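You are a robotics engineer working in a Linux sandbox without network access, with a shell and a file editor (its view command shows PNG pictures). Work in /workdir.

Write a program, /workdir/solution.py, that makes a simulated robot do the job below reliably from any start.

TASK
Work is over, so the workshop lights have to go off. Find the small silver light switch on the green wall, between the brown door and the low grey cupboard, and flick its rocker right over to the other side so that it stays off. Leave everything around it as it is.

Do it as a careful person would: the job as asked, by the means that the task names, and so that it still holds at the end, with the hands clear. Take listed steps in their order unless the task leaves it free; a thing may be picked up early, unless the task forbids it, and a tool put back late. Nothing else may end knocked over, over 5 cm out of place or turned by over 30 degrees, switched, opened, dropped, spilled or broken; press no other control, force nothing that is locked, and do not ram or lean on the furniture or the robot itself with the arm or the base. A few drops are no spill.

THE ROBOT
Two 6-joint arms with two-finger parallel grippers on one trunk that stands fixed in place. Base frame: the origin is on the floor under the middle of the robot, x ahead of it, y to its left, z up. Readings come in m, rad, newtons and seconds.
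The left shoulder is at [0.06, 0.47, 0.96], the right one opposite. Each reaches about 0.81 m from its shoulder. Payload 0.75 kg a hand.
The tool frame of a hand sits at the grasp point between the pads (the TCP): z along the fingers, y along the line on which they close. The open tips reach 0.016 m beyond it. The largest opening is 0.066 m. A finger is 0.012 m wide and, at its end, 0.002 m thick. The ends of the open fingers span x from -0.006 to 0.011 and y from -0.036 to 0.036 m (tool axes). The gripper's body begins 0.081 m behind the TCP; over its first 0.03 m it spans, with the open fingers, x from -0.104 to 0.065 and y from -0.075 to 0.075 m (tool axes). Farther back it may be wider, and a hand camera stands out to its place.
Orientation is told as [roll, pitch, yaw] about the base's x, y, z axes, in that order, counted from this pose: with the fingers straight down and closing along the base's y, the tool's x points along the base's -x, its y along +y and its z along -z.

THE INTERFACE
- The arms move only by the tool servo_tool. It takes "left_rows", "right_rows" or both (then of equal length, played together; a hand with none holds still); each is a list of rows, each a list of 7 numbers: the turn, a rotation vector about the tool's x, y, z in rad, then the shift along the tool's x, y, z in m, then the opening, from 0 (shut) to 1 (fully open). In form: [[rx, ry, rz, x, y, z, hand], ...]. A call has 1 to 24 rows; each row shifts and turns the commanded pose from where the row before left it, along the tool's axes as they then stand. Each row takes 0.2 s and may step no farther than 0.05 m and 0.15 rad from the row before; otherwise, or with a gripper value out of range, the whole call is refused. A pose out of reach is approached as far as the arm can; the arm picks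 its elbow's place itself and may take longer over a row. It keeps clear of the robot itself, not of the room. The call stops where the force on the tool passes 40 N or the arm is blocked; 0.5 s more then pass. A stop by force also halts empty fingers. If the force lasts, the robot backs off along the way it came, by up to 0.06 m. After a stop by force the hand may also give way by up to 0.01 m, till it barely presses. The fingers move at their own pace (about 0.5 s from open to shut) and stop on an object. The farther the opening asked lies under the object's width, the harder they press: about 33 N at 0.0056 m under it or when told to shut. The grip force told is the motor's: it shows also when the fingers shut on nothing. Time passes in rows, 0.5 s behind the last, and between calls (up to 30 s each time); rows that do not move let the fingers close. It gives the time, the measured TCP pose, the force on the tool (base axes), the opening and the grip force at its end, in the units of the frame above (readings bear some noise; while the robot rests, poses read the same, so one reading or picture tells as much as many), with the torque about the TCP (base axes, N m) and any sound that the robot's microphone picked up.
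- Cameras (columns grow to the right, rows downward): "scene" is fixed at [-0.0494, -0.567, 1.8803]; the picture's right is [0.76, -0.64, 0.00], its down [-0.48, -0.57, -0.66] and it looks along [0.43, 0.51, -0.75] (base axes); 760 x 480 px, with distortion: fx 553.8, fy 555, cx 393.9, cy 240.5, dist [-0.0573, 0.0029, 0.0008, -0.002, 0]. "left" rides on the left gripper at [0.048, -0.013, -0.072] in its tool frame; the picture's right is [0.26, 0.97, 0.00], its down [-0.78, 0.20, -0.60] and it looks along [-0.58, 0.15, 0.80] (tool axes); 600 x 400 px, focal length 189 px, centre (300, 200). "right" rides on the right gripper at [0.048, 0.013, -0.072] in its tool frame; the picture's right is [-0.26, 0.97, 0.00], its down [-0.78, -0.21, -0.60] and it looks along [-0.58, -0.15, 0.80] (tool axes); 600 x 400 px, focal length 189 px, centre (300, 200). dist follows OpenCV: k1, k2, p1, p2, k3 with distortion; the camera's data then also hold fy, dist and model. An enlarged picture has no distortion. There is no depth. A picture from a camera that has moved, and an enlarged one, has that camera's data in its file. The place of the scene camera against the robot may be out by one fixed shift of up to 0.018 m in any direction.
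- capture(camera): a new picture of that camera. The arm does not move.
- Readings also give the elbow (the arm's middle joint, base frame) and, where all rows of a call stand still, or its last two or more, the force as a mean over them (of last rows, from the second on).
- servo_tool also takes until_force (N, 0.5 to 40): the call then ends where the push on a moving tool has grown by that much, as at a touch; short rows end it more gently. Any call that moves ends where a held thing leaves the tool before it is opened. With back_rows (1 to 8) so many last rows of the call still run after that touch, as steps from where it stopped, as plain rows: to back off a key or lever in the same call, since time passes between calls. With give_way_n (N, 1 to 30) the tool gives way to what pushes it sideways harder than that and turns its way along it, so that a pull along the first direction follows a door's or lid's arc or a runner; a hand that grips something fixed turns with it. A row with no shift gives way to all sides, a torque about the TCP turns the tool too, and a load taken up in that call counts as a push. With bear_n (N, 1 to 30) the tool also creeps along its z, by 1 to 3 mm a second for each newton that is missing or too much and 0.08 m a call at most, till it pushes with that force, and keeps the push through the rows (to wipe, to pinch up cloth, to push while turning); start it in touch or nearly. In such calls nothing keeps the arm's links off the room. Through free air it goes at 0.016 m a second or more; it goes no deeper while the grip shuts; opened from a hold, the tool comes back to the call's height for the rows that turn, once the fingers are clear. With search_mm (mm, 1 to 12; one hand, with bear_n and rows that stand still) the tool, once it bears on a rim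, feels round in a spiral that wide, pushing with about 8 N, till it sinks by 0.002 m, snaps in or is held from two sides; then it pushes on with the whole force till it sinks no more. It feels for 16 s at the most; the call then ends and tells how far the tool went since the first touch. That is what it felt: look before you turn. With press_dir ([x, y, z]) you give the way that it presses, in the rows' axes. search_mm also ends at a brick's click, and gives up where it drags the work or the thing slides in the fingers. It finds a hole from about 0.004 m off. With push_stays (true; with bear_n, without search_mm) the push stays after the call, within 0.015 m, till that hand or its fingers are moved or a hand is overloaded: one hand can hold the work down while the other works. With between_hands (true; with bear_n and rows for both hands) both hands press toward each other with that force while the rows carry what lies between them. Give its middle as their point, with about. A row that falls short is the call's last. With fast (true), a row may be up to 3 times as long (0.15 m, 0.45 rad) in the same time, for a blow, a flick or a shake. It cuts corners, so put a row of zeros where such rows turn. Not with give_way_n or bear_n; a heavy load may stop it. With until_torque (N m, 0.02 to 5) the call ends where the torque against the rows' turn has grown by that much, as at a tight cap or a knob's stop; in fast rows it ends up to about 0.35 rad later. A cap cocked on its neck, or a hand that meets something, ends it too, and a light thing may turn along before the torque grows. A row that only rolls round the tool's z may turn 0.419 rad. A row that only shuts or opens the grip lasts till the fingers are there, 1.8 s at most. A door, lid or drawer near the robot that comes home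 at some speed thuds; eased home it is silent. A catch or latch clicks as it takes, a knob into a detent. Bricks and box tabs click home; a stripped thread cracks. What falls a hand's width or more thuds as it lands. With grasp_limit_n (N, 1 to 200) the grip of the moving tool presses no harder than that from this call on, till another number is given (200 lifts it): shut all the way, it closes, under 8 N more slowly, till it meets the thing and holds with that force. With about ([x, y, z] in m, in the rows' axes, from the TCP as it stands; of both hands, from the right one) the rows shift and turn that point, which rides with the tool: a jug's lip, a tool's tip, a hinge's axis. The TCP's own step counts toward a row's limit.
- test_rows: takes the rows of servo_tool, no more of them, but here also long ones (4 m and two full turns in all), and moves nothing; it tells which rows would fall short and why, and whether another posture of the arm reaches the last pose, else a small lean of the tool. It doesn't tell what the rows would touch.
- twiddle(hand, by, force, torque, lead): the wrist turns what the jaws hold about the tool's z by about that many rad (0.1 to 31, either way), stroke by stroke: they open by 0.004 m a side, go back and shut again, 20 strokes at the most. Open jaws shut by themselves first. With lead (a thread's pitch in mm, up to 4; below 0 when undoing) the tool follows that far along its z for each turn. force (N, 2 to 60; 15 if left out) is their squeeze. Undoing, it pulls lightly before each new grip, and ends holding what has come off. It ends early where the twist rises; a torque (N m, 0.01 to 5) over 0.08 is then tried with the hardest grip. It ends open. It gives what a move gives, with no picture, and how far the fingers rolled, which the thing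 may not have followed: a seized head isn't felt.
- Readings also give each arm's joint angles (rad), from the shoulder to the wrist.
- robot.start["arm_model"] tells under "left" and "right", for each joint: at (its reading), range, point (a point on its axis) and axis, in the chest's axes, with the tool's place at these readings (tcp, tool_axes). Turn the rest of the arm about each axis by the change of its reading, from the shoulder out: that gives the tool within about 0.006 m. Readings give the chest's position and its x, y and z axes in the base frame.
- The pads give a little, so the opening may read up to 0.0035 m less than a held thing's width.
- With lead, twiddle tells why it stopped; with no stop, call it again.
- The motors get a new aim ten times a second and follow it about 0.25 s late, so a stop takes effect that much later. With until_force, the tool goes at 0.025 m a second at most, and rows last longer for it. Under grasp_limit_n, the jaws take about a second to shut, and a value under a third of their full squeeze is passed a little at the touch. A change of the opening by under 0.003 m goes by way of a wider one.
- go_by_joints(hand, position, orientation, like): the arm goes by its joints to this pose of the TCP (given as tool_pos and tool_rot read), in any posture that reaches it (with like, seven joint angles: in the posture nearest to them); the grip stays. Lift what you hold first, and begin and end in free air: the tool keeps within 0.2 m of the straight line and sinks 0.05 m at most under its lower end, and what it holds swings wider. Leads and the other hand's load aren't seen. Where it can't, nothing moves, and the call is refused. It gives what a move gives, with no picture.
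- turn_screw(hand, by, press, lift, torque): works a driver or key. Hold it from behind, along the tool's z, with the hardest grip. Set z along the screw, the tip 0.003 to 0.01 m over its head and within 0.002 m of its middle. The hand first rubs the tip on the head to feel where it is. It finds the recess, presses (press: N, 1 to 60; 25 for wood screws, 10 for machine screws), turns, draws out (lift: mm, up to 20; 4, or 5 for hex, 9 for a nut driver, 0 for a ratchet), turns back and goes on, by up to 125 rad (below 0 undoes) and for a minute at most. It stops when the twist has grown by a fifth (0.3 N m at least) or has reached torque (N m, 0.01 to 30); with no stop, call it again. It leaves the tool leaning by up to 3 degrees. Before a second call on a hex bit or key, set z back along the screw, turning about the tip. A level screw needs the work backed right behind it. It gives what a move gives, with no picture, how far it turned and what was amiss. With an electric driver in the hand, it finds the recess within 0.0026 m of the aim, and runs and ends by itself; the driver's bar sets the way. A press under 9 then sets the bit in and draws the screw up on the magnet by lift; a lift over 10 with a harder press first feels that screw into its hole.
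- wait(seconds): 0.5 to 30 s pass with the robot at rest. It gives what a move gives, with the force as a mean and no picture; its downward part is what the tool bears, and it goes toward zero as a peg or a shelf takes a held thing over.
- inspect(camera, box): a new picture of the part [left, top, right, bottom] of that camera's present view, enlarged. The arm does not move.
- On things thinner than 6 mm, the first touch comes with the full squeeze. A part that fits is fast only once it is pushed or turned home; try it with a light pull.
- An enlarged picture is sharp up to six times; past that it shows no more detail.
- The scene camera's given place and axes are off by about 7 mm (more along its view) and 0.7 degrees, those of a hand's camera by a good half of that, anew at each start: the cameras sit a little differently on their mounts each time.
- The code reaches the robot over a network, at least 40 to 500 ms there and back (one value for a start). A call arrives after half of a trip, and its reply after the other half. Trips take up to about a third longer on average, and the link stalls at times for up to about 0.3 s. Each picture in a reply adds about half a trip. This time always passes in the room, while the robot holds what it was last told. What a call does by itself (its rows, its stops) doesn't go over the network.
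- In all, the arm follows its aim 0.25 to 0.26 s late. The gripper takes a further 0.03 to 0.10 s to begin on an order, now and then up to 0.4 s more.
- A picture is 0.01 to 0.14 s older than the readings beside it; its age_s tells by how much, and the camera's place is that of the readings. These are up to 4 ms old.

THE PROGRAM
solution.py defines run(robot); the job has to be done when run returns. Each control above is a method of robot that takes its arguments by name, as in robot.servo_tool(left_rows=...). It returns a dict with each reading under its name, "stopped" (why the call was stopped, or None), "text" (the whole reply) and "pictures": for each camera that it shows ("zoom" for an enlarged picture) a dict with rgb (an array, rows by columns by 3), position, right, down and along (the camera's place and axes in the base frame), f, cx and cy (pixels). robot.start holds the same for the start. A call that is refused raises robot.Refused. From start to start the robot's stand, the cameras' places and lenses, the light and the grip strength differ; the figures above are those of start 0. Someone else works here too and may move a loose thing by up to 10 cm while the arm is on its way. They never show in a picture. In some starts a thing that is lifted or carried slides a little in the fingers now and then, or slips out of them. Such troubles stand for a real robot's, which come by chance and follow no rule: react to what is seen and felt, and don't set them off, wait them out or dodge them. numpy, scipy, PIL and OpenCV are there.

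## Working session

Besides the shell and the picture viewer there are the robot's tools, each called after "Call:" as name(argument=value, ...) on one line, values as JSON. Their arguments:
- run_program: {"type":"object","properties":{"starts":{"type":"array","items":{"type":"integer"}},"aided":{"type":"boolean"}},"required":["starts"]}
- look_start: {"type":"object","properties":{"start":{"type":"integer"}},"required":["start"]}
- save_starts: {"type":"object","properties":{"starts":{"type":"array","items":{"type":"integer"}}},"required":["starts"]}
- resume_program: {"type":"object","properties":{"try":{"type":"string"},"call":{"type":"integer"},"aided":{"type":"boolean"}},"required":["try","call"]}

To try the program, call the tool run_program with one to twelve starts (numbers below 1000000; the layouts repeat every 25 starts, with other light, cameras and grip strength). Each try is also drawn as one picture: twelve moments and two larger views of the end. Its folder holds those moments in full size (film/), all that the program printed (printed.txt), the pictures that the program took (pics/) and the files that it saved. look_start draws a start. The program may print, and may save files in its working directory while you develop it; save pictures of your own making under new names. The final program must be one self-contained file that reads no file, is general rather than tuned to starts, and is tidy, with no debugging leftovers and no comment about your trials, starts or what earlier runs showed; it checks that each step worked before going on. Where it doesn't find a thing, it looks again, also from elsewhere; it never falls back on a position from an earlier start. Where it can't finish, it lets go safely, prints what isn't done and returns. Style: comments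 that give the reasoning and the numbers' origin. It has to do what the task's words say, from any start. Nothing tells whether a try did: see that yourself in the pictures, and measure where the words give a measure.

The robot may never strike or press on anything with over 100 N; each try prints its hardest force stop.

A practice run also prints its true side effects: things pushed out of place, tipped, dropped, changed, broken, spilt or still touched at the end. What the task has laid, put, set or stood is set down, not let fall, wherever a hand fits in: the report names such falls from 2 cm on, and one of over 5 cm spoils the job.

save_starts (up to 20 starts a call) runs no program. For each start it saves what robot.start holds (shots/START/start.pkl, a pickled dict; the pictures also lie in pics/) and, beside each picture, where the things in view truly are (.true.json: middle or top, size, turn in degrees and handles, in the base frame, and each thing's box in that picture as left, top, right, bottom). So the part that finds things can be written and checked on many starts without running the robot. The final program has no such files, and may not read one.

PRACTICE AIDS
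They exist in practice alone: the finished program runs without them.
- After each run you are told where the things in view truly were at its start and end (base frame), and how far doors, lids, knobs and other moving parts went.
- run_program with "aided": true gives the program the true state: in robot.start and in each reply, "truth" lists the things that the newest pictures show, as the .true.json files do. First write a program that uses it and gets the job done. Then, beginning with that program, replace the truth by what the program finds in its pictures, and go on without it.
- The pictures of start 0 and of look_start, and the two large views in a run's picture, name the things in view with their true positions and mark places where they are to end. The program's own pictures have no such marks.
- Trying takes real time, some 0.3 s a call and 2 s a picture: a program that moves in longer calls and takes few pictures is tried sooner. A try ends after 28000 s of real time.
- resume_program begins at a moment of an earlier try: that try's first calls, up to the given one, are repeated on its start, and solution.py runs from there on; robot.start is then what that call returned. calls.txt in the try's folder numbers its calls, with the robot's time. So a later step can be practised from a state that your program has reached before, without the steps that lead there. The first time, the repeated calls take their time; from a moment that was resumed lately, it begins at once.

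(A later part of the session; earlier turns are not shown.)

Call:
run_program(starts=[0,1,2,3,4,5,6], aided=true)

```text
start 0: the program ran to its end; ended at 41 s after 24 calls; force stops 0; side effects: none; picture: runs/009_start0/film.png
truly, at the start (base frame, m): light switch rocker middle [0.535, 0.05, 1.193], turned to 7.0 degrees (shut -7.0, open 7.0); door middle [0.572, -0.7, 0.999], turned to 0.0 degrees (shut 0.0, open 100.0)
truly, at the end (base frame, m): light switch rocker middle [0.535, 0.05, 1.193], turned to -7.0 degrees (shut -7.0, open 7.0); door middle [0.572, -0.7, 0.999], turned to 0.0 degrees (shut 0.0, open 100.0)
truly, parts that move: light switch rocker turns from -7 (shut) to 7 (open) degrees: 7 at the start, -7 to 7 on the way, -7 at the end; door turns from 0 (shut) to 100 (open) degrees: 0 at the start, 0 to 0 on the way, 0 at the end
MODE noscene
fit f=688 [ 545.8   63.1 1172.3] [-0.6  2.1  2.7] 1 0.85
fit f=681 [ 268.3   -2.7 1316. ] [3.2 0.3 2.2] 1 0.27
fit f=634 [ 546.6   62.9 1173.3] [-0.5  1.6  4.3] 1 0.89
tip left [ 1.5 -3.7 18.4]
fit f=413 [ 546.3   60.  1180.5] [-0.8  1.   1.8] 1 0.84
fit f=323 [ 546.    59.  1183.7] [-1.3  0.9  1.1] 1 0.84
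  servo miss [ 1.9  0.3 -2.1] tip on switch [-27.2   0.2  15. ] [-10.6, 11.4, -3.9] None 
  servo miss [-15.7  -3.    0.5] tip on switch [-8.8 -2.8 17.2] [-1.2, 0.0, 0.8] click stopped in row 12 
  servo miss [  5.2  -4.3 -19.2] tip on switch [-11.1  -4.1  13.5] [3.1, -0.5, -7.0] None 
  servo miss [-0.7  0.1  6.2] tip on switch [-41.9  -4.2  19.9] [12.2, -14.4, 2.9] None 
The light is off.

start 1: the program ran to its end; ended at 50 s after 27 calls; force stops 0; side effects: none; picture: runs/009_start1/film.png
truly, at the start (base frame, m): light switch rocker middle [0.585, 0.0, 1.193], turned to 7.0 degrees (shut -7.0, open 7.0)
truly, at the end (base frame, m): light switch rocker middle [0.585, 0.0, 1.193], turned to -7.0 degrees (shut -7.0, open 7.0)
truly, parts that move: light switch rocker turns from -7 (shut) to 7 (open) degrees: 7 at the start, -7 to 7 on the way, -7 at the end
MODE onlyright
  servo miss [-0.1 -3.5 -9.7] tip on switch None [0.8, 6.2, -9.1] None 
  servo miss [ 1.7 -3.   9.7] tip on switch None [0.4, -2.3, 8.2] None 
fit f=749 [ 568.3    1.8 1177.4] [2.6 3.6 4. ] 1 0.78
  servo miss [ 1.3  3.2 -7.2] tip on switch None [-4.1, 13.7, -4.1] None 
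fit f=746 [ 588.7    3.8 1202. ] [-4.9 -0.6  3.4] 1 0.89
tip left [ 1.6 -0.3 14.7]
fit f=408 [ 588.8   -0.4 1198.3] [-4.7 -0.6  3.8] 1 0.83
fit f=324 [ 590.1   -1.3 1197.1] [-4.1 -0.4  3.2] 1 0.85
  servo miss [0.3 0.9 0.2] tip on switch [-28.8   0.9  17.2] [-14.9, 18.1, -7.1] None 
  servo miss [-14.9  -3.6   0.7] tip on switch [-8.1 -2.8 17.6] [8.3, -13.5, 6.7] click stopped in row 13 
  servo miss [  5.5  -4.2 -21.6] tip on switch [-10.1  -3.6  11.7] [3.9, -3.0, -6.0] None 
  servo miss [-1.5 -0.5  6.4] tip on switch [-41.7  -4.5  18.2] [16.6, -21.3, 4.7] None 
  servo miss [-3.1  1.9  9.8] tip on switch None [6.5, -14.4, 3.3] None 
The light is off.

start 2: the program ran to its end; ended at 35 s after 37 calls; force stops 0; side effects: none; picture: runs/009_start2/film.png
truly, at the start (base frame, m): light switch rocker middle [0.535, 0.0, 1.193], turned to 7.0 degrees (shut -7.0, open 7.0); door middle [0.572, -0.75, 0.999], turned to 0.0 degrees (shut 0.0, open 100.0)
truly, at the end (base frame, m): light switch rocker middle [0.535, 0.0, 1.193], turned to -7.0 degrees (shut -7.0, open 7.0); door middle [0.572, -0.75, 0.999], turned to 0.0 degrees (shut 0.0, open 100.0)
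truly, parts that move: light switch rocker turns from -7 (shut) to 7 (open) degrees: 7 at the start, -7 to 7 on the way, -7 at the end; door turns from 0 (shut) to 100 (open) degrees: 0 at the start, 0 to 0 on the way, 0 at the end
MODE half
fit f=3735 [ 566.5  -40.9 1148.7] [ 1.4  1.6 -1.5] 1 0.81
  servo miss [ -0.1   4.9 -10.6] tip on switch None [0.5, -0.4, -7.4] None 
  servo miss [-0.8  1.7 16.8] tip on switch None [-0.5, 2.1, 5.7] None 
  servo miss [ -0.3   0.6 -17.4] tip on switch None [-0.6, 0.0, -8.6] None 
  servo miss [ 1.5  0.1 18.3] tip on switch None [2.5, 2.3, 6.5] None 
  servo miss [ -0.4   1.3 -18.5] tip on switch None [-0.7, 0.0, -8.9] None 
fit f=548 [ 535.3   -0.4 1205.4] [-4.  -3.4 -1.2] 1 0.82
tip right [ 5.4  1.5 15. ]
  servo miss [-3.5 -6.  13.3] tip on switch None [-7.1, -11.7, -6.4] None 
fit f=369 [ 545.8   -1.  1203.5] [-4.1 -3.9 -0.9] 1 0.81
fit f=305 [ 544.7    1.9 1197.3] [-4.5 -2.1 -0.9] 1 0.8
  servo miss [-0.9  1.1  0.6] tip on switch [-30.    1.   17.8] [-10.9, -15.1, -5.9] None 
  servo miss [-15.2   2.1  -0.6] tip on switch [-8.3  1.9 17.1] [-1.8, -1.3, -0.4] click stopped in row 14 
  servo miss [  5.6   3.7 -20.7] tip on switch [-10.5   3.   12. ] [1.1, -1.0, -7.7] None 
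  servo miss [-1.4  0.3  8.4] tip on switch [-41.5   2.7  20.7] [12.8, 17.2, 4.0] None 
The light is off.

start 3: the program ran to its end; ended at 49 s after 39 calls; force stops 0; side effects: none; picture: runs/009_start3/film.png
truly, at the start (base frame, m): light switch rocker middle [0.535, 0.05, 1.193], turned to 7.0 degrees (shut -7.0, open 7.0); door middle [0.572, -0.7, 0.999], turned to 0.0 degrees (shut 0.0, open 100.0)
truly, at the end (base frame, m): light switch rocker middle [0.535, 0.05, 1.193], turned to -7.0 degrees (shut -7.0, open 7.0); door middle [0.572, -0.7, 0.999], turned to 0.0 degrees (shut 0.0, open 100.0)
truly, parts that move: light switch rocker turns from -7 (shut) to 7 (open) degrees: 7 at the start, -7 to 7 on the way, -7 at the end; door turns from 0 (shut) to 100 (open) degrees: 0 at the start, 0 to 0 on the way, 0 at the end
MODE miss
fit f=3733 [ 570.2   50.7 1152.1] [ 0.7  1.1 -1. ] 1 0.83
fit f=3590 [416.6 785.  818.5] [ 1.7  1.2 -2. ] 1 0.42
fit f=658 [ 554.2   67.1 1186.7] [ 1.2 -1.4  2.8] 1 0.87
tip left [-4.9  5.1 20.9]
fit f=430 [ 552.9   64.7 1190.4] [ 1.2 -0.4  1.7] 1 0.87
fit f=345 [ 553.3   63.9 1192.9] [ 1.1 -0.8  1.6] 1 0.88
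  servo miss [0.3 0.  0.3] tip on switch [-28.8   0.   17.2] [-11.0, 10.8, -3.2] None 
  servo miss [-9.8 -1.7 -0.4] tip on switch [-2.8 -1.5 16.8] [-2.8, -0.5, 3.4] None stopped in row 15 
  servo miss [  4.   -3.9 -17.7] tip on switch [-6.3 -2.8 14.7] [2.2, -0.4, -8.0] None 
  servo miss [ 0.1 -0.7  7.1] tip on switch [-36.2  -3.3  22. ] [12.5, -14.2, 3.4] None 
fit f=641 [ 554.8   67.3 1186.7] [ 1.3 -1.8  3.1] 1 0.87
tip left [-4.7  5.3 21.7]
fit f=415 [ 553.4   65.3 1190.2] [ 1.3 -0.5  1.7] 1 0.86
fit f=339 [ 553.4   64.3 1192.8] [ 0.8 -0.5  2.5] 1 0.87
  servo miss [ 0.6 -1.1  0.3] tip on switch [-28.5  -1.2  17.4] [-10.4, 11.3, -4.8] None 
  servo miss [-15.7  -2.7   1.5] tip on switch [-8.8 -2.1 18.7] [6.3, -6.3, 3.5] click stopped in row 13 
  servo miss [  4.1  -4.2 -18.6] tip on switch [-12.2  -3.6  15.7] [4.1, -1.6, -6.2] None 
  servo miss [0.6 0.4 6.1] tip on switch [-41.6  -3.1  21.9] [11.4, -14.9, 3.0] None 
The light is off.

start 4: the program ran to its end; ended at 28 s after 21 calls; force stops 0; side effects: none; picture: runs/009_start4/film.png
truly, at the start (base frame, m): light switch rocker middle [0.585, 0.0, 1.193], turned to 7.0 degrees (shut -7.0, open 7.0)
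truly, at the end (base frame, m): light switch rocker middle [0.585, 0.0, 1.193], turned to -7.0 degrees (shut -7.0, open 7.0)
truly, parts that move: light switch rocker turns from -7 (shut) to 7 (open) degrees: 7 at the start, -7 to 7 on the way, -7 at the end
MODE look
fit f=3736 [ 587.8   -9.9 1201.4] [0.3 0.3 0.4] 1 0.81
  servo miss [  1.1   5.9 -11.9] tip on switch None [0.4, -3.5, -6.9] None 
  servo miss [-3.2  0.6 18. ] tip on switch None [-0.2, -0.7, 5.4] None 
fit f=709 [ 623.1  -47.7 1182.5] [-0.3 -0.3 -5.7] 1 0.76
fit f=415 [ 623.7  -36.1 1189.2] [ 0.7  1.  -0.7] 1 0.77
fit f=315 [ 621.8  -31.4 1187.6] [ 0.5  1.7 -3.4] 1 0.75
  servo miss [0.7 1.  0.7] tip on switch [-28.5   1.1  17.6] [-13.9, -13.4, -3.9] None 
  servo miss [-20.2   3.2   1.9] tip on switch [-13.5   2.   18.3] [3.0, 1.9, 0.4] click stopped in row 10 
  servo miss [  5.9   4.  -21.8] tip on switch [-15.    2.9  11.9] [8.2, 7.2, -5.1] None 
  servo miss [-0.4  1.5  5.2] tip on switch [-45.6   4.5  17.1] [17.0, 17.3, 2.6] None 
The light is off.

start 5: the program ran to its end; ended at 24 s after 9 calls; force stops 0; side effects: none; picture: runs/009_start5/film.png
truly, at the start (base frame, m): light switch rocker middle [0.535, 0.0, 1.193], turned to 7.0 degrees (shut -7.0, open 7.0); door middle [0.572, -0.75, 0.999], turned to 0.0 degrees (shut 0.0, open 100.0)
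truly, at the end (base frame, m): light switch rocker middle [0.535, 0.0, 1.193], turned to 7.0 degrees (shut -7.0, open 7.0); door middle [0.572, -0.75, 0.999], turned to 0.0 degrees (shut 0.0, open 100.0)
truly, parts that move: light switch rocker turns from -7 (shut) to 7 (open) degrees: 7 at the start, 7 to 7 on the way, 7 at the end; door turns from 0 (shut) to 100 (open) degrees: 0 at the start, 0 to 0 on the way, 0 at the end
MODE none
  servo miss [ -0.2  -3.7 -10.7] tip on switch None [1.9, 4.0, -8.1] None 
  servo miss [-1.1 -2.5 10.7] tip on switch None [0.9, 0.6, 7.6] None 
  servo miss [-0.3  5.5 -9.5] tip on switch None [-0.9, -2.4, -7.9] None 
  servo miss [-1.3  0.5 10.4] tip on switch None [0.4, 0.0, 8.1] None 
Not done, the light is still on: no camera shows the switch.

start 6: the program ran to its end; ended at 34 s after 22 calls; force stops 0; side effects: none; picture: runs/009_start6/film.png
truly, at the start (base frame, m): light switch rocker middle [0.535, 0.05, 1.193], turned to 7.0 degrees (shut -7.0, open 7.0); door middle [0.572, -0.7, 0.999], turned to 0.0 degrees (shut 0.0, open 100.0)
truly, at the end (base frame, m): light switch rocker middle [0.535, 0.05, 1.193], turned to -7.0 degrees (shut -7.0, open 7.0); door middle [0.572, -0.7, 0.999], turned to 0.0 degrees (shut 0.0, open 100.0)
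truly, parts that move: light switch rocker turns from -7 (shut) to 7 (open) degrees: 7 at the start, -7 to 7 on the way, -7 at the end; door turns from 0 (shut) to 100 (open) degrees: 0 at the start, 0 to 0 on the way, 0 at the end
MODE deep
fit f=2913 [ 547.4   51.8 1174.7] [-0.4 -0.3 -0.1] 1 0.84
fit f=681 [ 547.6   56.9 1202.9] [-1.4 -2.2  3.9] 1 0.88
tip left [ 0.2  2.7 19.3]
fit f=418 [ 549.8   55.6 1198.6] [-0.7 -2.1  3.8] 1 0.84
fit f=337 [ 550.    54.1 1197.3] [-0.7 -2.1  2.7] 1 0.84
  servo miss [0.9 0.3 0.8] tip on switch [-28.1   0.3  17.8] [-9.8, 12.0, -4.0] None 
  servo miss [-0.   0.4 -0.8] tip on switch [ 7.   0.4 16.2] [-11.0, 12.1, -5.0] None 
  servo miss [-6.4 -2.8  1.2] tip on switch [12.5 -2.6 18.4] [6.6, -7.6, 5.0] click stopped in row 7 (
  servo miss [  5.1  -2.8 -20.3] tip on switch [ 9.9 -2.4 13.7] [2.8, -1.5, -6.8] None 
  servo miss [-1.1 -0.9  7.3] tip on switch [-20.9  -3.3  21.2] [11.9, -14.8, 2.6] None 
The light is off.
```

```bash
cd /workdir && cat dev/clean.py && cat dev/shim.py dev/shim3.py
```

```text
"""Turn the workshop light off at the rocker switch on the green wall.

The switch is found as an island in the green wall. Its outline, fitted to an enlarged
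picture, gives its place and tells which half of the rocker stands out. The nearer hand
then closes in by its own camera, presses that half home with its shut fingertips and
withdraws. The room staying dark is the proof that the job is done.
"""
from collections import namedtuple

import cv2
import numpy as np
from scipy.optimize import least_squares
from scipy.spatial.transform import Rotation

# The switch as measured in enlarged pictures (m). Its frame sits in the middle of the
# plate's face: x into the wall, y to the left, z up. The rocker's face is a shallow V:
# one half lies flat, the other stands out and is the one to press.
PLATE_HALF = 0.0425
ROCKER_HALF_WIDTH = 0.022
ROCKER_HALF_HEIGHT = 0.027
FLAT_PROUD = 0.005            # the flat half over the plate
RAISED_PROUD = 0.0115         # the end of the raised half over the plate

# The hand, from its data (tool frame, m).
TOOL_DOWN = np.diag([-1.0, 1.0, -1.0])       # the axes at roll = pitch = yaw = 0
TIP = np.array([0.002, 0.0, 0.016])          # the middle of the shut fingers' end
TIP_HALF_WIDTH = 0.006
SHOULDERS = {"left": np.array([0.06, 0.47, 0.96]), "right": np.array([0.06, -0.47, 0.96])}
REACH = 0.81
OPEN, SHUT = 1.0, 0.0

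# The tip is aimed this far from the pivot: good leverage, and its 12 mm still lie
# wholly on the rocker with 4 mm to spare.
LEVER = 0.017
# Gaps between tip and rocker on the way in. The first allows for the scene camera's
# poor sense of distance (some 5 % of 1.3 m); under the last the fingers hide the plate.
FIRST_GAP = 0.20
CLOSER_GAPS = (0.11, 0.06)
PRESS_GAP = 0.02
# The rocker gives way at a few newtons, so a rise by PRESS_FORCE is its end stop. The
# arm yields about 0.4 mm a newton: OVERTRAVEL covers that and the error in distance,
# and bounds the push should the stop on force be missed.
PRESS_FORCE = 9.0
OVERTRAVEL = 0.012
# When the outstretched arm turns back, its shoulder sticks for some 1.3 degrees, which
# is this much at the tip. Meanwhile the elbow bends and the tip sinks.
SHOULDER_SLACK = 0.016

# A switch shows edges along about four fifths of its outline, clutter along half at most.
MIN_SUPPORT = 0.6

# centre and axes: the switch's frame; raised: +1 if the upper half stands out, else -1;
# support: the share of the outline that lies on edges of the picture.
Switch = namedtuple("Switch", "centre axes raised support")


class Trouble(Exception):
    """A step did not work."""


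# ---------------------------------------------------------------- cameras

def project(picture, points):
    """Pixels (column, row) of points of the base frame."""
    axes = np.array([picture["right"], picture["down"], picture["along"]])
    seen = (points - picture["position"]) @ axes.T
    return seen[..., :2] / seen[..., 2:] * picture["f"] + [picture["cx"] - 0.5, picture["cy"] - 0.5]


def ray(picture, pixel):
    """The line of sight through a pixel, scaled to a depth of 1."""
    across, down = (np.asarray(pixel) + 0.5 - [picture["cx"], picture["cy"]]) / picture["f"]
    return picture["along"] + across * picture["right"] + down * picture["down"]


def depth_of(picture, point):
    return (point - picture["position"]) @ picture["along"]


def capture(robot, camera):
    return robot.capture(camera=camera)["pictures"][camera]


def enlarge(robot, camera, picture, points):
    """An enlarged picture of the part of the view that holds these points."""
    size = np.array(picture["rgb"].shape[1::-1])
    pixels = project(picture, points)
    low, high = pixels.min(axis=0), pixels.max(axis=0)
    # The box keeps the view's shape, stays inside it, and enlarges six times at most.
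    extent = size * np.clip(((high - low) / size).max(), 1 / 6, 1)
    corner = np.clip((low + high - extent) / 2, 0, size - extent)
    box = [int(v) for v in (*corner, *(corner + extent))]
    return robot.inspect(camera=camera, box=box)["pictures"]["zoom"]


def gradients(rgb, blur):
    """Colour gradients along columns and rows. Taken of the logarithm, they do not depend
    on the brightness; the offset of 20 keeps the grain of dark parts out."""
    image = cv2.GaussianBlur(np.log(rgb.astype(np.float32) + 20), (0, 0), blur)
    return [cv2.Sobel(image, -1, *order) * (blur / 8) for order in ((1, 0), (0, 1))]


# ---------------------------------------------------------------- the switch's outline

def outline(raised):
    """The edges of plate and rocker in the switch's frame, as short pieces [piece, end, xyz]."""
    # The plate's rim is rounded: its edge shows 1 mm behind the face, and ends 5 mm
    # short of the corners.
    rim, straight = PLATE_HALF, PLATE_HALF - 0.005
    wide, high = ROCKER_HALF_WIDTH, raised * ROCKER_HALF_HEIGHT
    edges = [((-RAISED_PROUD, -wide, high), (-RAISED_PROUD, wide, high), 3),
             ((-FLAT_PROUD, -wide, -high), (-FLAT_PROUD, wide, -high), 3)]
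    for side in (-1, 1):
        edges += [((-FLAT_PROUD, side * wide, 0), (-RAISED_PROUD, side * wide, high), 3),
                  ((-FLAT_PROUD, side * wide, 0), (-FLAT_PROUD, side * wide, -high), 3),
                  ((0.001, side * rim, -straight), (0.001, side * rim, straight), 4),
                  ((0.001, -straight, side * rim), (0.001, straight, side * rim), 4)]
    chains = [np.linspace(first, last, count + 1) for first, last, count in edges]
    return np.concatenate([np.stack([chain[:-1], chain[1:]], axis=1) for chain in chains])


def drawn(picture, pieces, pose):
    """Where the pieces show for a pose (centre, rotation vector): their ends and normals."""
    ends = project(picture, pose[:3] + pieces @ Rotation.from_rotvec(pose[3:]).as_matrix().T)
    along = ends[:, 1] - ends[:, 0]
    return ends, along[:, ::-1] * [-1, 1] / np.linalg.norm(along, axis=1, keepdims=True)


def rough_poses(picture, pieces, guess, reach, spread):
    """The three poses that put most of the outline on edges, from a grid round the guess:
    up to reach (m) across the view and spread (a share of the distance) along it."""
    depth = depth_of(picture, guess)
    mm = picture["f"] / depth / 1000
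    across, down = gradients(picture["rgb"], max(1.0, 0.5 * mm))
    # One map of edges for each 15 degrees of direction. Faint edges count almost as much
    # as glaring ones, and each is widened to the grid's step of 2 mm.
    directions = 12
    maps = []
    for angle in np.arange(directions) * np.pi / directions:
        cos, sin = float(np.cos(angle)), float(np.sin(angle))
        edge = np.maximum(np.linalg.norm(across * cos + down * sin, axis=2)
                          - np.linalg.norm(down * cos - across * sin, axis=2), 0)
        edge = cv2.dilate(edge / (edge + 0.04), np.ones((int(2 * mm) | 1,) * 2))
        maps.append(np.pad(cv2.GaussianBlur(edge, (0, 0), mm), 1))
    maps = np.array(maps)
    steps = np.arange(-1000 * reach, 1000 * reach + 1, 2) * mm
    shifts = np.stack(np.meshgrid(steps, steps), axis=-1).reshape(-1, 2)
    found = []
    for scale in np.exp(np.arange(-spread, spread + 0.01, 0.04)):
        # A hand's camera is turned by up to about 6 degrees against its reading.
        for roll in np.radians([-8, -4, 0, 4, 8]):
            pose = np.r_[picture["position"] + (guess - picture["position"]) * scale, roll, 0, 0]
            ends, normals = drawn(picture, pieces, pose)
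            which = np.round(np.arctan2(normals[:, 1], normals[:, 0]) / np.pi * directions)
            at = np.round(ends.mean(axis=1) + shifts[:, None]).astype(int) + 1
            scores = maps[which.astype(int) % directions,
                          at[..., 1].clip(0, maps.shape[1] - 1),
                          at[..., 0].clip(0, maps.shape[2] - 1)].mean(axis=1)
            pixel = project(picture, guess) + shifts[scores.argmax()]
            pose[:3] = picture["position"] + ray(picture, pixel) * depth * scale
            found.append((scores.max(), pose))
    return [pose for _, pose in sorted(found, key=lambda entry: -entry[0])[:3]]


def nearest_edges(slopes, ends, normals, reach):
    """For each piece, the offset (px) along its normal to the likeliest edge within reach,
    and how distinct that edge is (0 to 1)."""
    offsets = np.linspace(-reach, reach, 41)
    spots = np.linspace(ends[:, 0], ends[:, 1], 9, axis=1)[:, 1:-1]
    grid = spots[:, None] + normals[:, None, None] * offsets[:, None, None]
    flat = grid.reshape(len(ends), -1, 2).astype(np.float32)
    slope = sum(cv2.remap(slopes[i], flat, None, cv2.INTER_LINEAR) * normals[:, i, None, None]
                for i in (0, 1))
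    # Averaging along the piece first lets grain cancel, while a straight edge adds up.
    strength = np.linalg.norm(slope.reshape(*grid.shape[:3], 3).mean(axis=2), axis=2)
    peak = np.zeros(strength.shape, bool)
    peak[:, 1:-1] = (strength[:, 1:-1] >= strength[:, :-2]) & (strength[:, 1:-1] > strength[:, 2:])
    distinct = peak * strength / (strength + 0.02)
    best = (distinct * np.exp(-0.5 * (offsets / (0.6 * reach)) ** 2)).argmax(axis=1)
    return offsets[best], distinct[np.arange(len(ends)), best]


def refined(picture, raised, pose):
    """Pull the outline onto the picture's edges, starting from a rough pose."""
    pieces = outline(raised)
    mm = picture["f"] / depth_of(picture, pose[:3]) / 1000
    slopes = gradients(picture["rgb"], max(1.0, 0.35 * mm))
    for reach in (5, 4, 3, 2, 2):
        ends, normals = drawn(picture, pieces, pose)
        offsets, distinct = nearest_edges(slopes, ends, normals, reach * mm)
        targets = ends.mean(axis=1) + normals * offsets[:, None]

        def misfit(trial):
            # Misses are counted in half millimetres, and large ones (shadows, mirror
            # images) hardly at all. The wall faces the robot within about 5 degrees.
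            middles = drawn(picture, pieces, trial)[0].mean(axis=1)
            miss = ((middles - targets) * normals).sum(axis=1) / (0.5 * mm)
            return np.r_[np.sign(miss) * np.sqrt(distinct * np.log1p(miss ** 2)),
                         trial[3:] / np.radians(5)]

        pose = least_squares(misfit, pose, x_scale=[0.001] * 3 + [0.02] * 3, max_nfev=30).x
    offsets, distinct = nearest_edges(slopes, *drawn(picture, pieces, pose), 2 * mm)
    support = np.mean(distinct * np.exp(-0.5 * (offsets / (0.7 * mm)) ** 2))
    return Switch(pose[:3], Rotation.from_rotvec(pose[3:]).as_matrix(), raised, support)


def fit_switch(picture, guess, reach, spread, halves):
    """The best fit of the outline near the guess, with one of these halves raised."""
    fits = [refined(picture, raised, pose) for raised in halves
            for pose in rough_poses(picture, outline(raised), guess, reach, spread)]
    return max(fits, key=lambda fit: fit.support)


# ---------------------------------------------------------------- finding things

def islands(picture):
    """Guesses at the switch's place: the patches that lie alone in the plain green wall."""
    red, green, blue = cv2.GaussianBlur(picture["rgb"].astype(np.float32), (0, 0), 1).transpose(2, 0, 1)
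    # The paint has about twice as much green as red, grey things nearly equal parts.
    # The plate may mirror the paint, so sharp edges count as foreign too.
    painted = (green > 1.45 * red + 4) & (green > 0.85 * blue)
    sharp = np.linalg.norm(np.dstack(gradients(picture["rgb"], 1.0)), axis=2) > 0.07
    foreign = cv2.morphologyEx((~painted | sharp).astype(np.uint8), cv2.MORPH_CLOSE, np.ones((5, 5)))
    count, labels, stats, _ = cv2.connectedComponentsWithStats(foreign)
    guesses = []
    for label in sorted(range(1, count), key=lambda i: -stats[i, cv2.CC_STAT_AREA]):
        left, top, width, height, area = stats[label]
        if area < 100 or max(width, height) > 200:
            continue
        patch = (labels == label).astype(np.uint8)
        ring = cv2.dilate(patch, np.ones((15, 15))) > patch
        if painted[ring].mean() < 0.9:
            continue
        # The distance at which the plate, with 3 mm of shadow round it, looks that large.
        sight = ray(picture, (left + width / 2, top + height / 2))
        unit = np.ptp(project(picture, picture["position"] + sight + plate_corners(0.003)), axis=0)
        guesses.append(picture["position"] + sight * unit.sum() / (width + height))
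    return guesses


def plate_corners(margin):
    half = PLATE_HALF + margin
    return np.array([(0, y, z) for y in (-half, half) for z in (-half, half)])


def within_reach(point, slack):
    return any(point[0] > shoulder[0] and np.linalg.norm(point - shoulder) < REACH + slack
               for shoulder in SHOULDERS.values())


def measure_switch(robot, camera, picture, guess, halves, reach=0.016, spread=0.08):
    """The switch as an enlarged picture shows it near the guess, or None."""
    zoom = enlarge(robot, camera, picture, guess + plate_corners(reach + 0.005))
    switch = fit_switch(zoom, guess, reach, spread, halves)
    return switch if switch.support >= MIN_SUPPORT else None


def search_switch(robot, camera, halves=(1, -1)):
    """The switch anywhere in this camera's view, or None."""
    picture = capture(robot, camera)
    # A patch's size gives its distance only roughly, hence the slack and the wide spread.
    guesses = [guess for guess in islands(picture) if within_reach(guess, slack=0.25)]
    fits = [measure_switch(robot, camera, picture, guess, halves, spread=0.24) for guess in guesses[:4]]
    fits = [fit for fit in fits if fit and within_reach(fit.centre, slack=0.05)]
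    return max(fits, key=lambda fit: fit.support, default=None)


def see_tip(robot, arm):
    """Where the fingers' end lies in the tool frame as the hand's camera has it, or None.

    The camera sits some millimetres off its given place. Measuring tip and switch with
    the same camera cancels that. The open fingers stand dark against the wall, and the
    known gap between their corners gives their distance."""
    corners = [TIP + [TIP_HALF_WIDTH, side * arm.width / 2, 0] for side in (-1, 1)]
    corners = arm.position + np.array(corners) @ arm.axes.T
    margin = 0.02 * np.concatenate([np.eye(3), -np.eye(3)])
    zoom = enlarge(robot, arm.hand, capture(robot, arm.hand), (corners[:, None] + margin).reshape(-1, 3))
    green = cv2.GaussianBlur(zoom["rgb"][..., 1], (0, 0), 1)
    dark = (green < 0.5 * np.percentile(green, 70)).astype(np.uint8)
    _, labels, stats, _ = cv2.connectedComponentsWithStats(dark)
    sights = []
    for side, corner in zip((-1, 1), corners):
        # Each finger is the largest dark patch within 15 mm of where its corner should be.
        expected = project(zoom, corner)
        rows, columns = np.nonzero(dark)
        pixels = np.c_[columns, rows]
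        near = np.linalg.norm(pixels - expected, axis=1) < 0.015 * zoom["f"] / depth_of(zoom, corner)
        if not near.any():
            return None
        finger = max(set(labels[rows[near], columns[near]]), key=lambda i: stats[i, cv2.CC_STAT_AREA])
        pixels = pixels[labels[rows, columns] == finger]
        # The corner juts out toward the camera's side of the hand and the other finger.
        outward = project(zoom, corner + arm.axes @ [0.002, -side * 0.001, 0]) - expected
        sights.append(ray(zoom, pixels[(pixels @ outward).argmax()]))
    span = corners[1] - corners[0]
    depths = np.linalg.lstsq(np.c_[-sights[0], sights[1]], span, rcond=None)[0]
    seen = zoom["position"] + depths[:, None] * np.array(sights)
    shift = seen.mean(axis=0) - corners.mean(axis=0)
    if np.linalg.norm(seen[1] - seen[0] - span) > 0.004 or np.linalg.norm(shift) > 0.02:
        return None
    return TIP + arm.axes.T @ shift


def is_dark(robot):
    """Whether the room has lost at least half of the light that it had at the start."""
    return capture(robot, "scene")["rgb"].mean() < 0.5 * robot.start["pictures"]["scene"]["rgb"].mean()


# ---------------------------------------------------------------- moving

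class Arm:
    """One arm, with its newest readings. Each move is reckoned from the measured pose, so
    the few millimetres by which the soft joints trail their command drop out."""

    def __init__(self, robot, hand):
        self.robot, self.hand = robot, hand
        self.tip = TIP
        self.grip = OPEN
        self.read(robot.start)
        self.home = (self.position, self.axes)
        self.way_back = []        # free poses on the way that it came, the nearest last

    def read(self, reply):
        self.position = np.array(reply[f"{self.hand}_tool_pos"])
        self.axes = Rotation.from_euler("xyz", reply[f"{self.hand}_tool_rot"]).as_matrix() @ TOOL_DOWN
        self.width = reply[f"{self.hand}_width"]

    def tip_position(self):
        return self.position + self.axes @ self.tip

    def servo(self, position, axes, step, **options):
        """One straight run in rows of about step (m); gives the robot's reply."""
        shift = position - self.position
        turn = Rotation.from_matrix(self.axes.T @ axes).as_rotvec()
        count = int(np.clip(np.ceil(max(np.linalg.norm(shift) / step, np.linalg.norm(turn) / 0.1)), 3, 24))
        rows = []
        for i in range(count):
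            standing = self.axes @ Rotation.from_rotvec(turn * i / count).as_matrix()
            rows.append([float(v) for v in (*turn / count, *standing.T @ shift / count, self.grip)])
        reply = self.robot.servo_tool(**{f"{self.hand}_rows": rows}, **options)
        self.read(reply)
        return reply

    def move(self, position, axes=None, step=0.025):
        """A move through free air, which has to arrive."""
        reply = self.servo(position, self.axes if axes is None else axes, step)
        miss = np.linalg.norm(position - self.position)
        # Sag and the joints' friction account for up to 2 cm.
        if miss > 0.03:
            raise Trouble(f"the {self.hand} hand ended {miss:.3f} m off its goal ({reply['stopped']})")

    def move_tip(self, point, **options):
        self.move(self.position + point - self.tip_position(), **options)

    def mark_way_back(self):
        self.way_back.append((self.position, self.axes))

    def back_out(self):
        """Return by the marked poses; this needs no light."""
        while self.way_back:
            self.move(*self.way_back[-1])
            self.way_back.pop()

    def go_home(self):
        self.back_out()
        self.grip = OPEN
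        self.move(*self.home)


def facing(hand, point):
    """Tool axes with level fingers toward the wall, and the camera under them. They are
    turned halfway to the line from the shoulder to the point: square to the wall the arm's
    reach ends too soon, and along that line its wrist would be stretched straight."""
    ahead, left, _ = point - SHOULDERS[hand]
    return Rotation.from_euler("yz", [-np.pi / 2, 0.5 * np.arctan2(left, ahead)]).as_matrix() @ TOOL_DOWN


def on_rocker(switch, proud):
    """The spot to press, at this height over the plate."""
    return switch.centre + switch.axes @ [-proud, 0, switch.raised * LEVER]


def raised_spot(switch):
    return on_rocker(switch, np.interp(LEVER, [0, ROCKER_HALF_HEIGHT], [FLAT_PROUD, RAISED_PROUD]))


# ---------------------------------------------------------------- the job

def locate(robot, arms):
    """Find the switch: with the scene camera, else with each hand's from several heights."""
    switch = search_switch(robot, "scene") or search_switch(robot, "scene")
    for arm in arms.values():
        if switch:
            break
        # The hand comes halfway in toward the middle, but no farther ahead than it stood.
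        station = arm.home[0] * [1, 0.5, 1]
        for lift in (0.0, 0.12, -0.1):
            arm.move(station + [0, 0, lift], facing(arm.hand, station))
            # The arm itself may have hidden the switch from the scene camera.
            switch = search_switch(robot, "scene") or search_switch(robot, arm.hand)
            if switch:
                break
        arm.go_home()
    if not switch:
        raise Trouble("no camera shows the switch")
    return switch


def first_look(robot, arm, switch):
    """Stand the open hand before the switch, and see both it and the fingertips."""
    axes = facing(arm.hand, switch.centre)
    stand = raised_spot(switch) - axes @ (TIP + [0, 0, FIRST_GAP])
    arm.grip = OPEN
    # A little below the spot, the plate lies midway between the fingers and the view's edge.
    for lift in (-0.025, 0.03, -0.08):
        arm.move(stand + [0, 0, lift], axes)
        seen = search_switch(robot, arm.hand, [switch.raised])
        # Both cameras' errors together stay well under 0.15 m.
        if seen and np.linalg.norm(seen.centre - switch.centre) < 0.15:
            tip = see_tip(robot, arm)
            arm.tip = arm.tip if tip is None else tip
            return seen
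    raise Trouble("the hand's camera does not show the switch")


def close_in(robot, arm, switch):
    """Bring the shut fingers before the raised half, measuring anew at each stop: the
    hand's true direction is some degrees off its reading, which matters the less the
    nearer it is."""
    arm.grip = SHUT
    arm.mark_way_back()
    for gap in CLOSER_GAPS:
        for _ in range(3):
            arm.move_tip(raised_spot(switch) - gap * arm.axes[:, 2])
            picture = capture(robot, arm.hand)
            seen = (measure_switch(robot, arm.hand, picture, switch.centre, [switch.raised])
                    or search_switch(robot, arm.hand, [switch.raised]))
            if not seen:
                raise Trouble("the switch was lost from view on the way in")
            agreed = np.linalg.norm(seen.centre - switch.centre) < 0.015
            switch = seen
            if agreed:
                break
        else:
            raise Trouble("the looks at the switch do not agree")
    return switch


def press(arm, switch):
    """Push the raised half to its end stop, square to the wall, and lift off it again.
    Tells whether it clicked."""
    inward = switch.axes[:, 0]
    pressed = on_rocker(switch, FLAT_PROUD)
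    arm.move_tip(raised_spot(switch) - PRESS_GAP * inward, step=0.01)
    clicked = False
    for _ in range(3):
        beyond = max((arm.tip_position() - pressed) @ inward, 0) + OVERTRAVEL
        goal = arm.position + pressed + beyond * inward - arm.tip_position()
        # Rows of 2 mm: the stop comes 0.25 s late, which then adds only some 6 N.
        reply = arm.servo(goal, arm.axes, 0.002, until_force=PRESS_FORCE)
        clicked = clicked or "click" in str(reply.get("heard"))
        # The joints' friction can pass for a touch, so a silent stop well short of the
        # rocker is not the end; nor is a push that has met nothing yet.
        if reply["stopped"] and (clicked or (pressed - arm.tip_position()) @ inward < 0.008):
            break
    # A sinking tip could wipe the rocker back by its lower half. So the slack is taken
    # up first, on an arc round the shoulder, which is about half as far back as up.
    arm.servo(arm.position + SHOULDER_SLACK * ([0, 0, 1] - 0.5 * arm.axes[:, 2]), arm.axes, 0.01)
    arm.move(arm.position - 0.03 * inward, step=0.01)
    return clicked


def switch_off(robot, arms):
    """Press until the room is dark; raises Trouble where that cannot be had."""
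    switch = locate(robot, arms)
    arm = arms["left" if switch.centre[1] >= 0 else "right"]
    # Pressing the flat half does nothing, so after two presses in vain it is safe to
    # doubt the picture and try the other half once.
    for raised in switch.raised * np.array([1, 1, -1, 1]):
        clicked, amiss = False, "the rocker did not go over"
        try:
            seen = first_look(robot, arm, switch._replace(raised=raised))
            clicked = press(arm, close_in(robot, arm, seen))
        except Trouble as trouble:
            amiss = str(trouble)
        arm.back_out()
        if is_dark(robot):
            return
        # A rocker that has gone over is never pressed back.
        again = search_switch(robot, "scene") if clicked else None
        if again and again.raised == -raised:
            raise Trouble("the rocker is over, but the room is still lit")
    raise Trouble(amiss)


def run(robot):
    arms = {hand: Arm(robot, hand) for hand in SHOULDERS}
    amiss = "it came on again"
    try:
        switch_off(robot, arms)
    except (Trouble, robot.Refused) as trouble:
        amiss = str(trouble)
    for arm in arms.values():
        try:
            if np.linalg.norm(arm.position - arm.home[0]) > 0.03:
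                arm.go_home()
        except (Trouble, robot.Refused) as trouble:
            print(f"The {arm.hand} hand is not back at rest: {trouble}.")
    # By now a rocker that was only half over would have sprung back.
    print("The light is off." if is_dark(robot) else f"Not done, the light is still on: {amiss}.")


# ---- development shim
import pickle as _pk
np.set_printoptions(suppress=True, linewidth=200, precision=1)
_LOG = []
_fit = fit_switch
def fit_switch(picture, guess, reach, spread, halves):
    s = _fit(picture, guess, reach, spread, halves)
    _LOG.append((picture, guess, reach, spread, halves, tuple(s)))
    print("fit f=%d" % picture["f"], s.centre*1000, np.degrees(Rotation.from_matrix(s.axes).as_rotvec()), s.raised, round(s.support, 2))
    return s
_tip = see_tip
def see_tip(robot, arm):
    t = _tip(robot, arm); print("tip", arm.hand, None if t is None else t*1000); return t
_press = press
_SW = [None]
def press(arm, switch):
    _SW[0] = switch; r = _press(arm, switch); _SW[0] = None; return r
_servo = Arm.servo
def _s(self, position, axes, step, **o):
    r = _servo(self, position, axes, step, **o)
    sw = _SW[0]
    if sw is not None or r["stopped"] or r.get("heard") or np.linalg.norm(position-self.position) > .008:
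        print("  servo miss", (self.position-position)*1000, "tip on switch", None if sw is None else sw.axes.T@(self.tip_position()-sw.centre)*1000, r[self.hand+"_wrist_force"], r.get("heard"), (r["stopped"] or "")[:18])
    return r
Arm.servo = _s
_run = run
def run(robot):
    try: _run(robot)
    finally: _pk.dump(_LOG, open("fits.pkl", "wb"))

_MODE = [None]; _N = {}
def _count(k):
    _N[k] = _N.get(k, 0) + 1; return _N[k]
_search = search_switch
def search_switch(robot, camera, halves=(1, -1)):
    m = _MODE[0]
    if m == "none" or (m in ("noscene", "onlyright") and camera == "scene"): return None
    if m == "onlyright" and camera == "left" and _count("l") <= 3: return None
    if m == "look" and camera != "scene" and _count("look") <= 2: return None
    s = _search(robot, camera, halves)
    if m == "half" and camera == "scene" and _count("half") == 1: s = s._replace(raised=-1)
    return s
_close = close_in
def close_in(robot, arm, switch):
    s = _close(robot, arm, switch)
    if _MODE[0] == "miss" and _count("miss") == 1: s = s._replace(centre=s.centre + [0, 0.033, 0])
    if _MODE[0] == "deep": s = s._replace(centre=s.centre - [0.02, 0, 0])
    return s
_tip2 = see_tip
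def see_tip(robot, arm):
    return None if _MODE[0] == "look" else _tip2(robot, arm)
_run2 = run
def run(robot):
    _MODE[0] = {-0.0494: "noscene", 0.1083: "onlyright", -0.3485: "half", -0.2187: "miss", -0.2375: "look", -0.3916: "none", 0.0375: "deep"}[round(float(robot.start["pictures"]["scene"]["position"][0]), 4)]
    print("MODE", _MODE[0]); _run2(robot)
```

```bash
cd /workdir && ls runs | tail -20 && ls runs/009_start2 runs/009_start2/pics && cat runs/009_start2/printed.txt && cat runs/009_start2/calls.txt
```

```text
006_start15
006_start19
006_start25
006_start332
006_start433
006_start900544
007_start1
007_start29
007_start332
007_start7
008_start1
008_start11
008_start3
009_start0
009_start1
009_start2
009_start3
009_start4
009_start5
009_start6
runs/009_start2:
calls.txt
film
film.png
fits.pkl
pics
printed.txt
solution.py

runs/009_start2/pics:
000_left.json
000_left.png
000_right.json
000_right.png
000_scene.json
000_scene.png
001_scene.json
001_scene.png
002_zoom.json
002_zoom.png
005_right.json
005_right.png
007_right.json
007_right.png
009_right.json
009_right.png
010_scene.json
010_scene.png
012_right.json
012_right.png
014_right.json
014_right.png
016_right.json
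016_right.png
017_scene.json
017_scene.png
019_right.json
019_right.png
021_right.json
021_right.png
022_zoom.json
022_zoom.png
023_right.json
023_right.png
024_zoom.json
024_zoom.png
026_right.json
026_right.png
027_zoom.json
027_zoom.png
030_right.json
030_right.png
031_zoom.json
031_zoom.png
038_scene.json
038_scene.png
040_scene.json
040_scene.png
MODE half
fit f=3735 [ 566.5  -40.9 1148.7] [ 1.4  1.6 -1.5] 1 0.81
  servo miss [ -0.1   4.9 -10.6] tip on switch None [0.5, -0.4, -7.4] None 
  servo miss [-0.8  1.7 16.8] tip on switch None [-0.5, 2.1, 5.7] None 
  servo miss [ -0.3   0.6 -17.4] tip on switch None [-0.6, 0.0, -8.6] None 
  servo miss [ 1.5  0.1 18.3] tip on switch None [2.5, 2.3, 6.5] None 
  servo miss [ -0.4   1.3 -18.5] tip on switch None [-0.7, 0.0, -8.9] None 
fit f=548 [ 535.3   -0.4 1205.4] [-4.  -3.4 -1.2] 1 0.82
tip right [ 5.4  1.5 15. ]
  servo miss [-3.5 -6.  13.3] tip on switch None [-7.1, -11.7, -6.4] None 
fit f=369 [ 545.8   -1.  1203.5] [-4.1 -3.9 -0.9] 1 0.81
fit f=305 [ 544.7    1.9 1197.3] [-4.5 -2.1 -0.9] 1 0.8
  servo miss [-0.9  1.1  0.6] tip on switch [-30.    1.   17.8] [-10.9, -15.1, -5.9] None 
  servo miss [-15.2   2.1  -0.6] tip on switch [-8.3  1.9 17.1] [-1.8, -1.3, -0.4] click stopped in row 14 
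  servo miss [  5.6   3.7 -20.7] tip on switch [-10.5   3.   12. ] [1.1, -1.0, -7.7] None 
  servo miss [-1.4  0.3  8.4] tip on switch [-41.5   2.7  20.7] [12.8, 17.2, 4.0] None 
The light is off.
1 0.1 s capture
2 0.2 s inspect
3 6.4 s servo_tool
4 6.5 s capture
5 7.7 s servo_tool
6 7.8 s capture
7 9.2 s servo_tool
8 9.2 s capture
9 9.3 s capture
10 10.5 s servo_tool
11 10.6 s capture
12 11.9 s servo_tool
13 12.0 s capture
14 13.6 s servo_tool
15 13.6 s capture
16 13.7 s capture
17 14.9 s servo_tool
18 15.0 s capture
19 16.2 s servo_tool
20 16.3 s capture
21 16.4 s inspect
22 17.0 s capture
23 17.1 s inspect
24 18.5 s servo_tool
25 18.6 s capture
26 18.6 s inspect
27 20.5 s servo_tool
28 20.6 s capture
29 20.7 s inspect
30 22.9 s servo_tool
31 26.4 s servo_tool
32 27.6 s servo_tool
33 28.9 s servo_tool
34 31.1 s servo_tool
35 31.1 s capture
36 35.1 s servo_tool
37 35.2 s capture
```

```bash
cd /workdir && cat > dev/mont.py <<'E'
import sys,cv2,numpy as np
out=sys.argv[1]; cols=int(sys.argv[2]); fs=sys.argv[3:]
ims=[]
for f in fs:
    im=cv2.imread(f); im=cv2.resize(im,(600,400)); cv2.putText(im,f.split('/')[-1],(5,20),0,.6,(0,255,255),2); ims.append(im)
while len(ims)%cols: ims.append(np.zeros_like(ims[0]))
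cv2.imwrite(out,np.vstack([np.hstack(ims[i:i+cols]) for i in range(0,len(ims),cols)]))
E
P=runs/009_start2/pics; python3 dev/mont.py dev/m.png 3 $P/005_right.png $P/007_right.png $P/009_right.png $P/012_right.png $P/014_right.png $P/016_right.png $P/019_right.png $P/021_right.png $P/002_zoom.png
```

```text
(no output)
```

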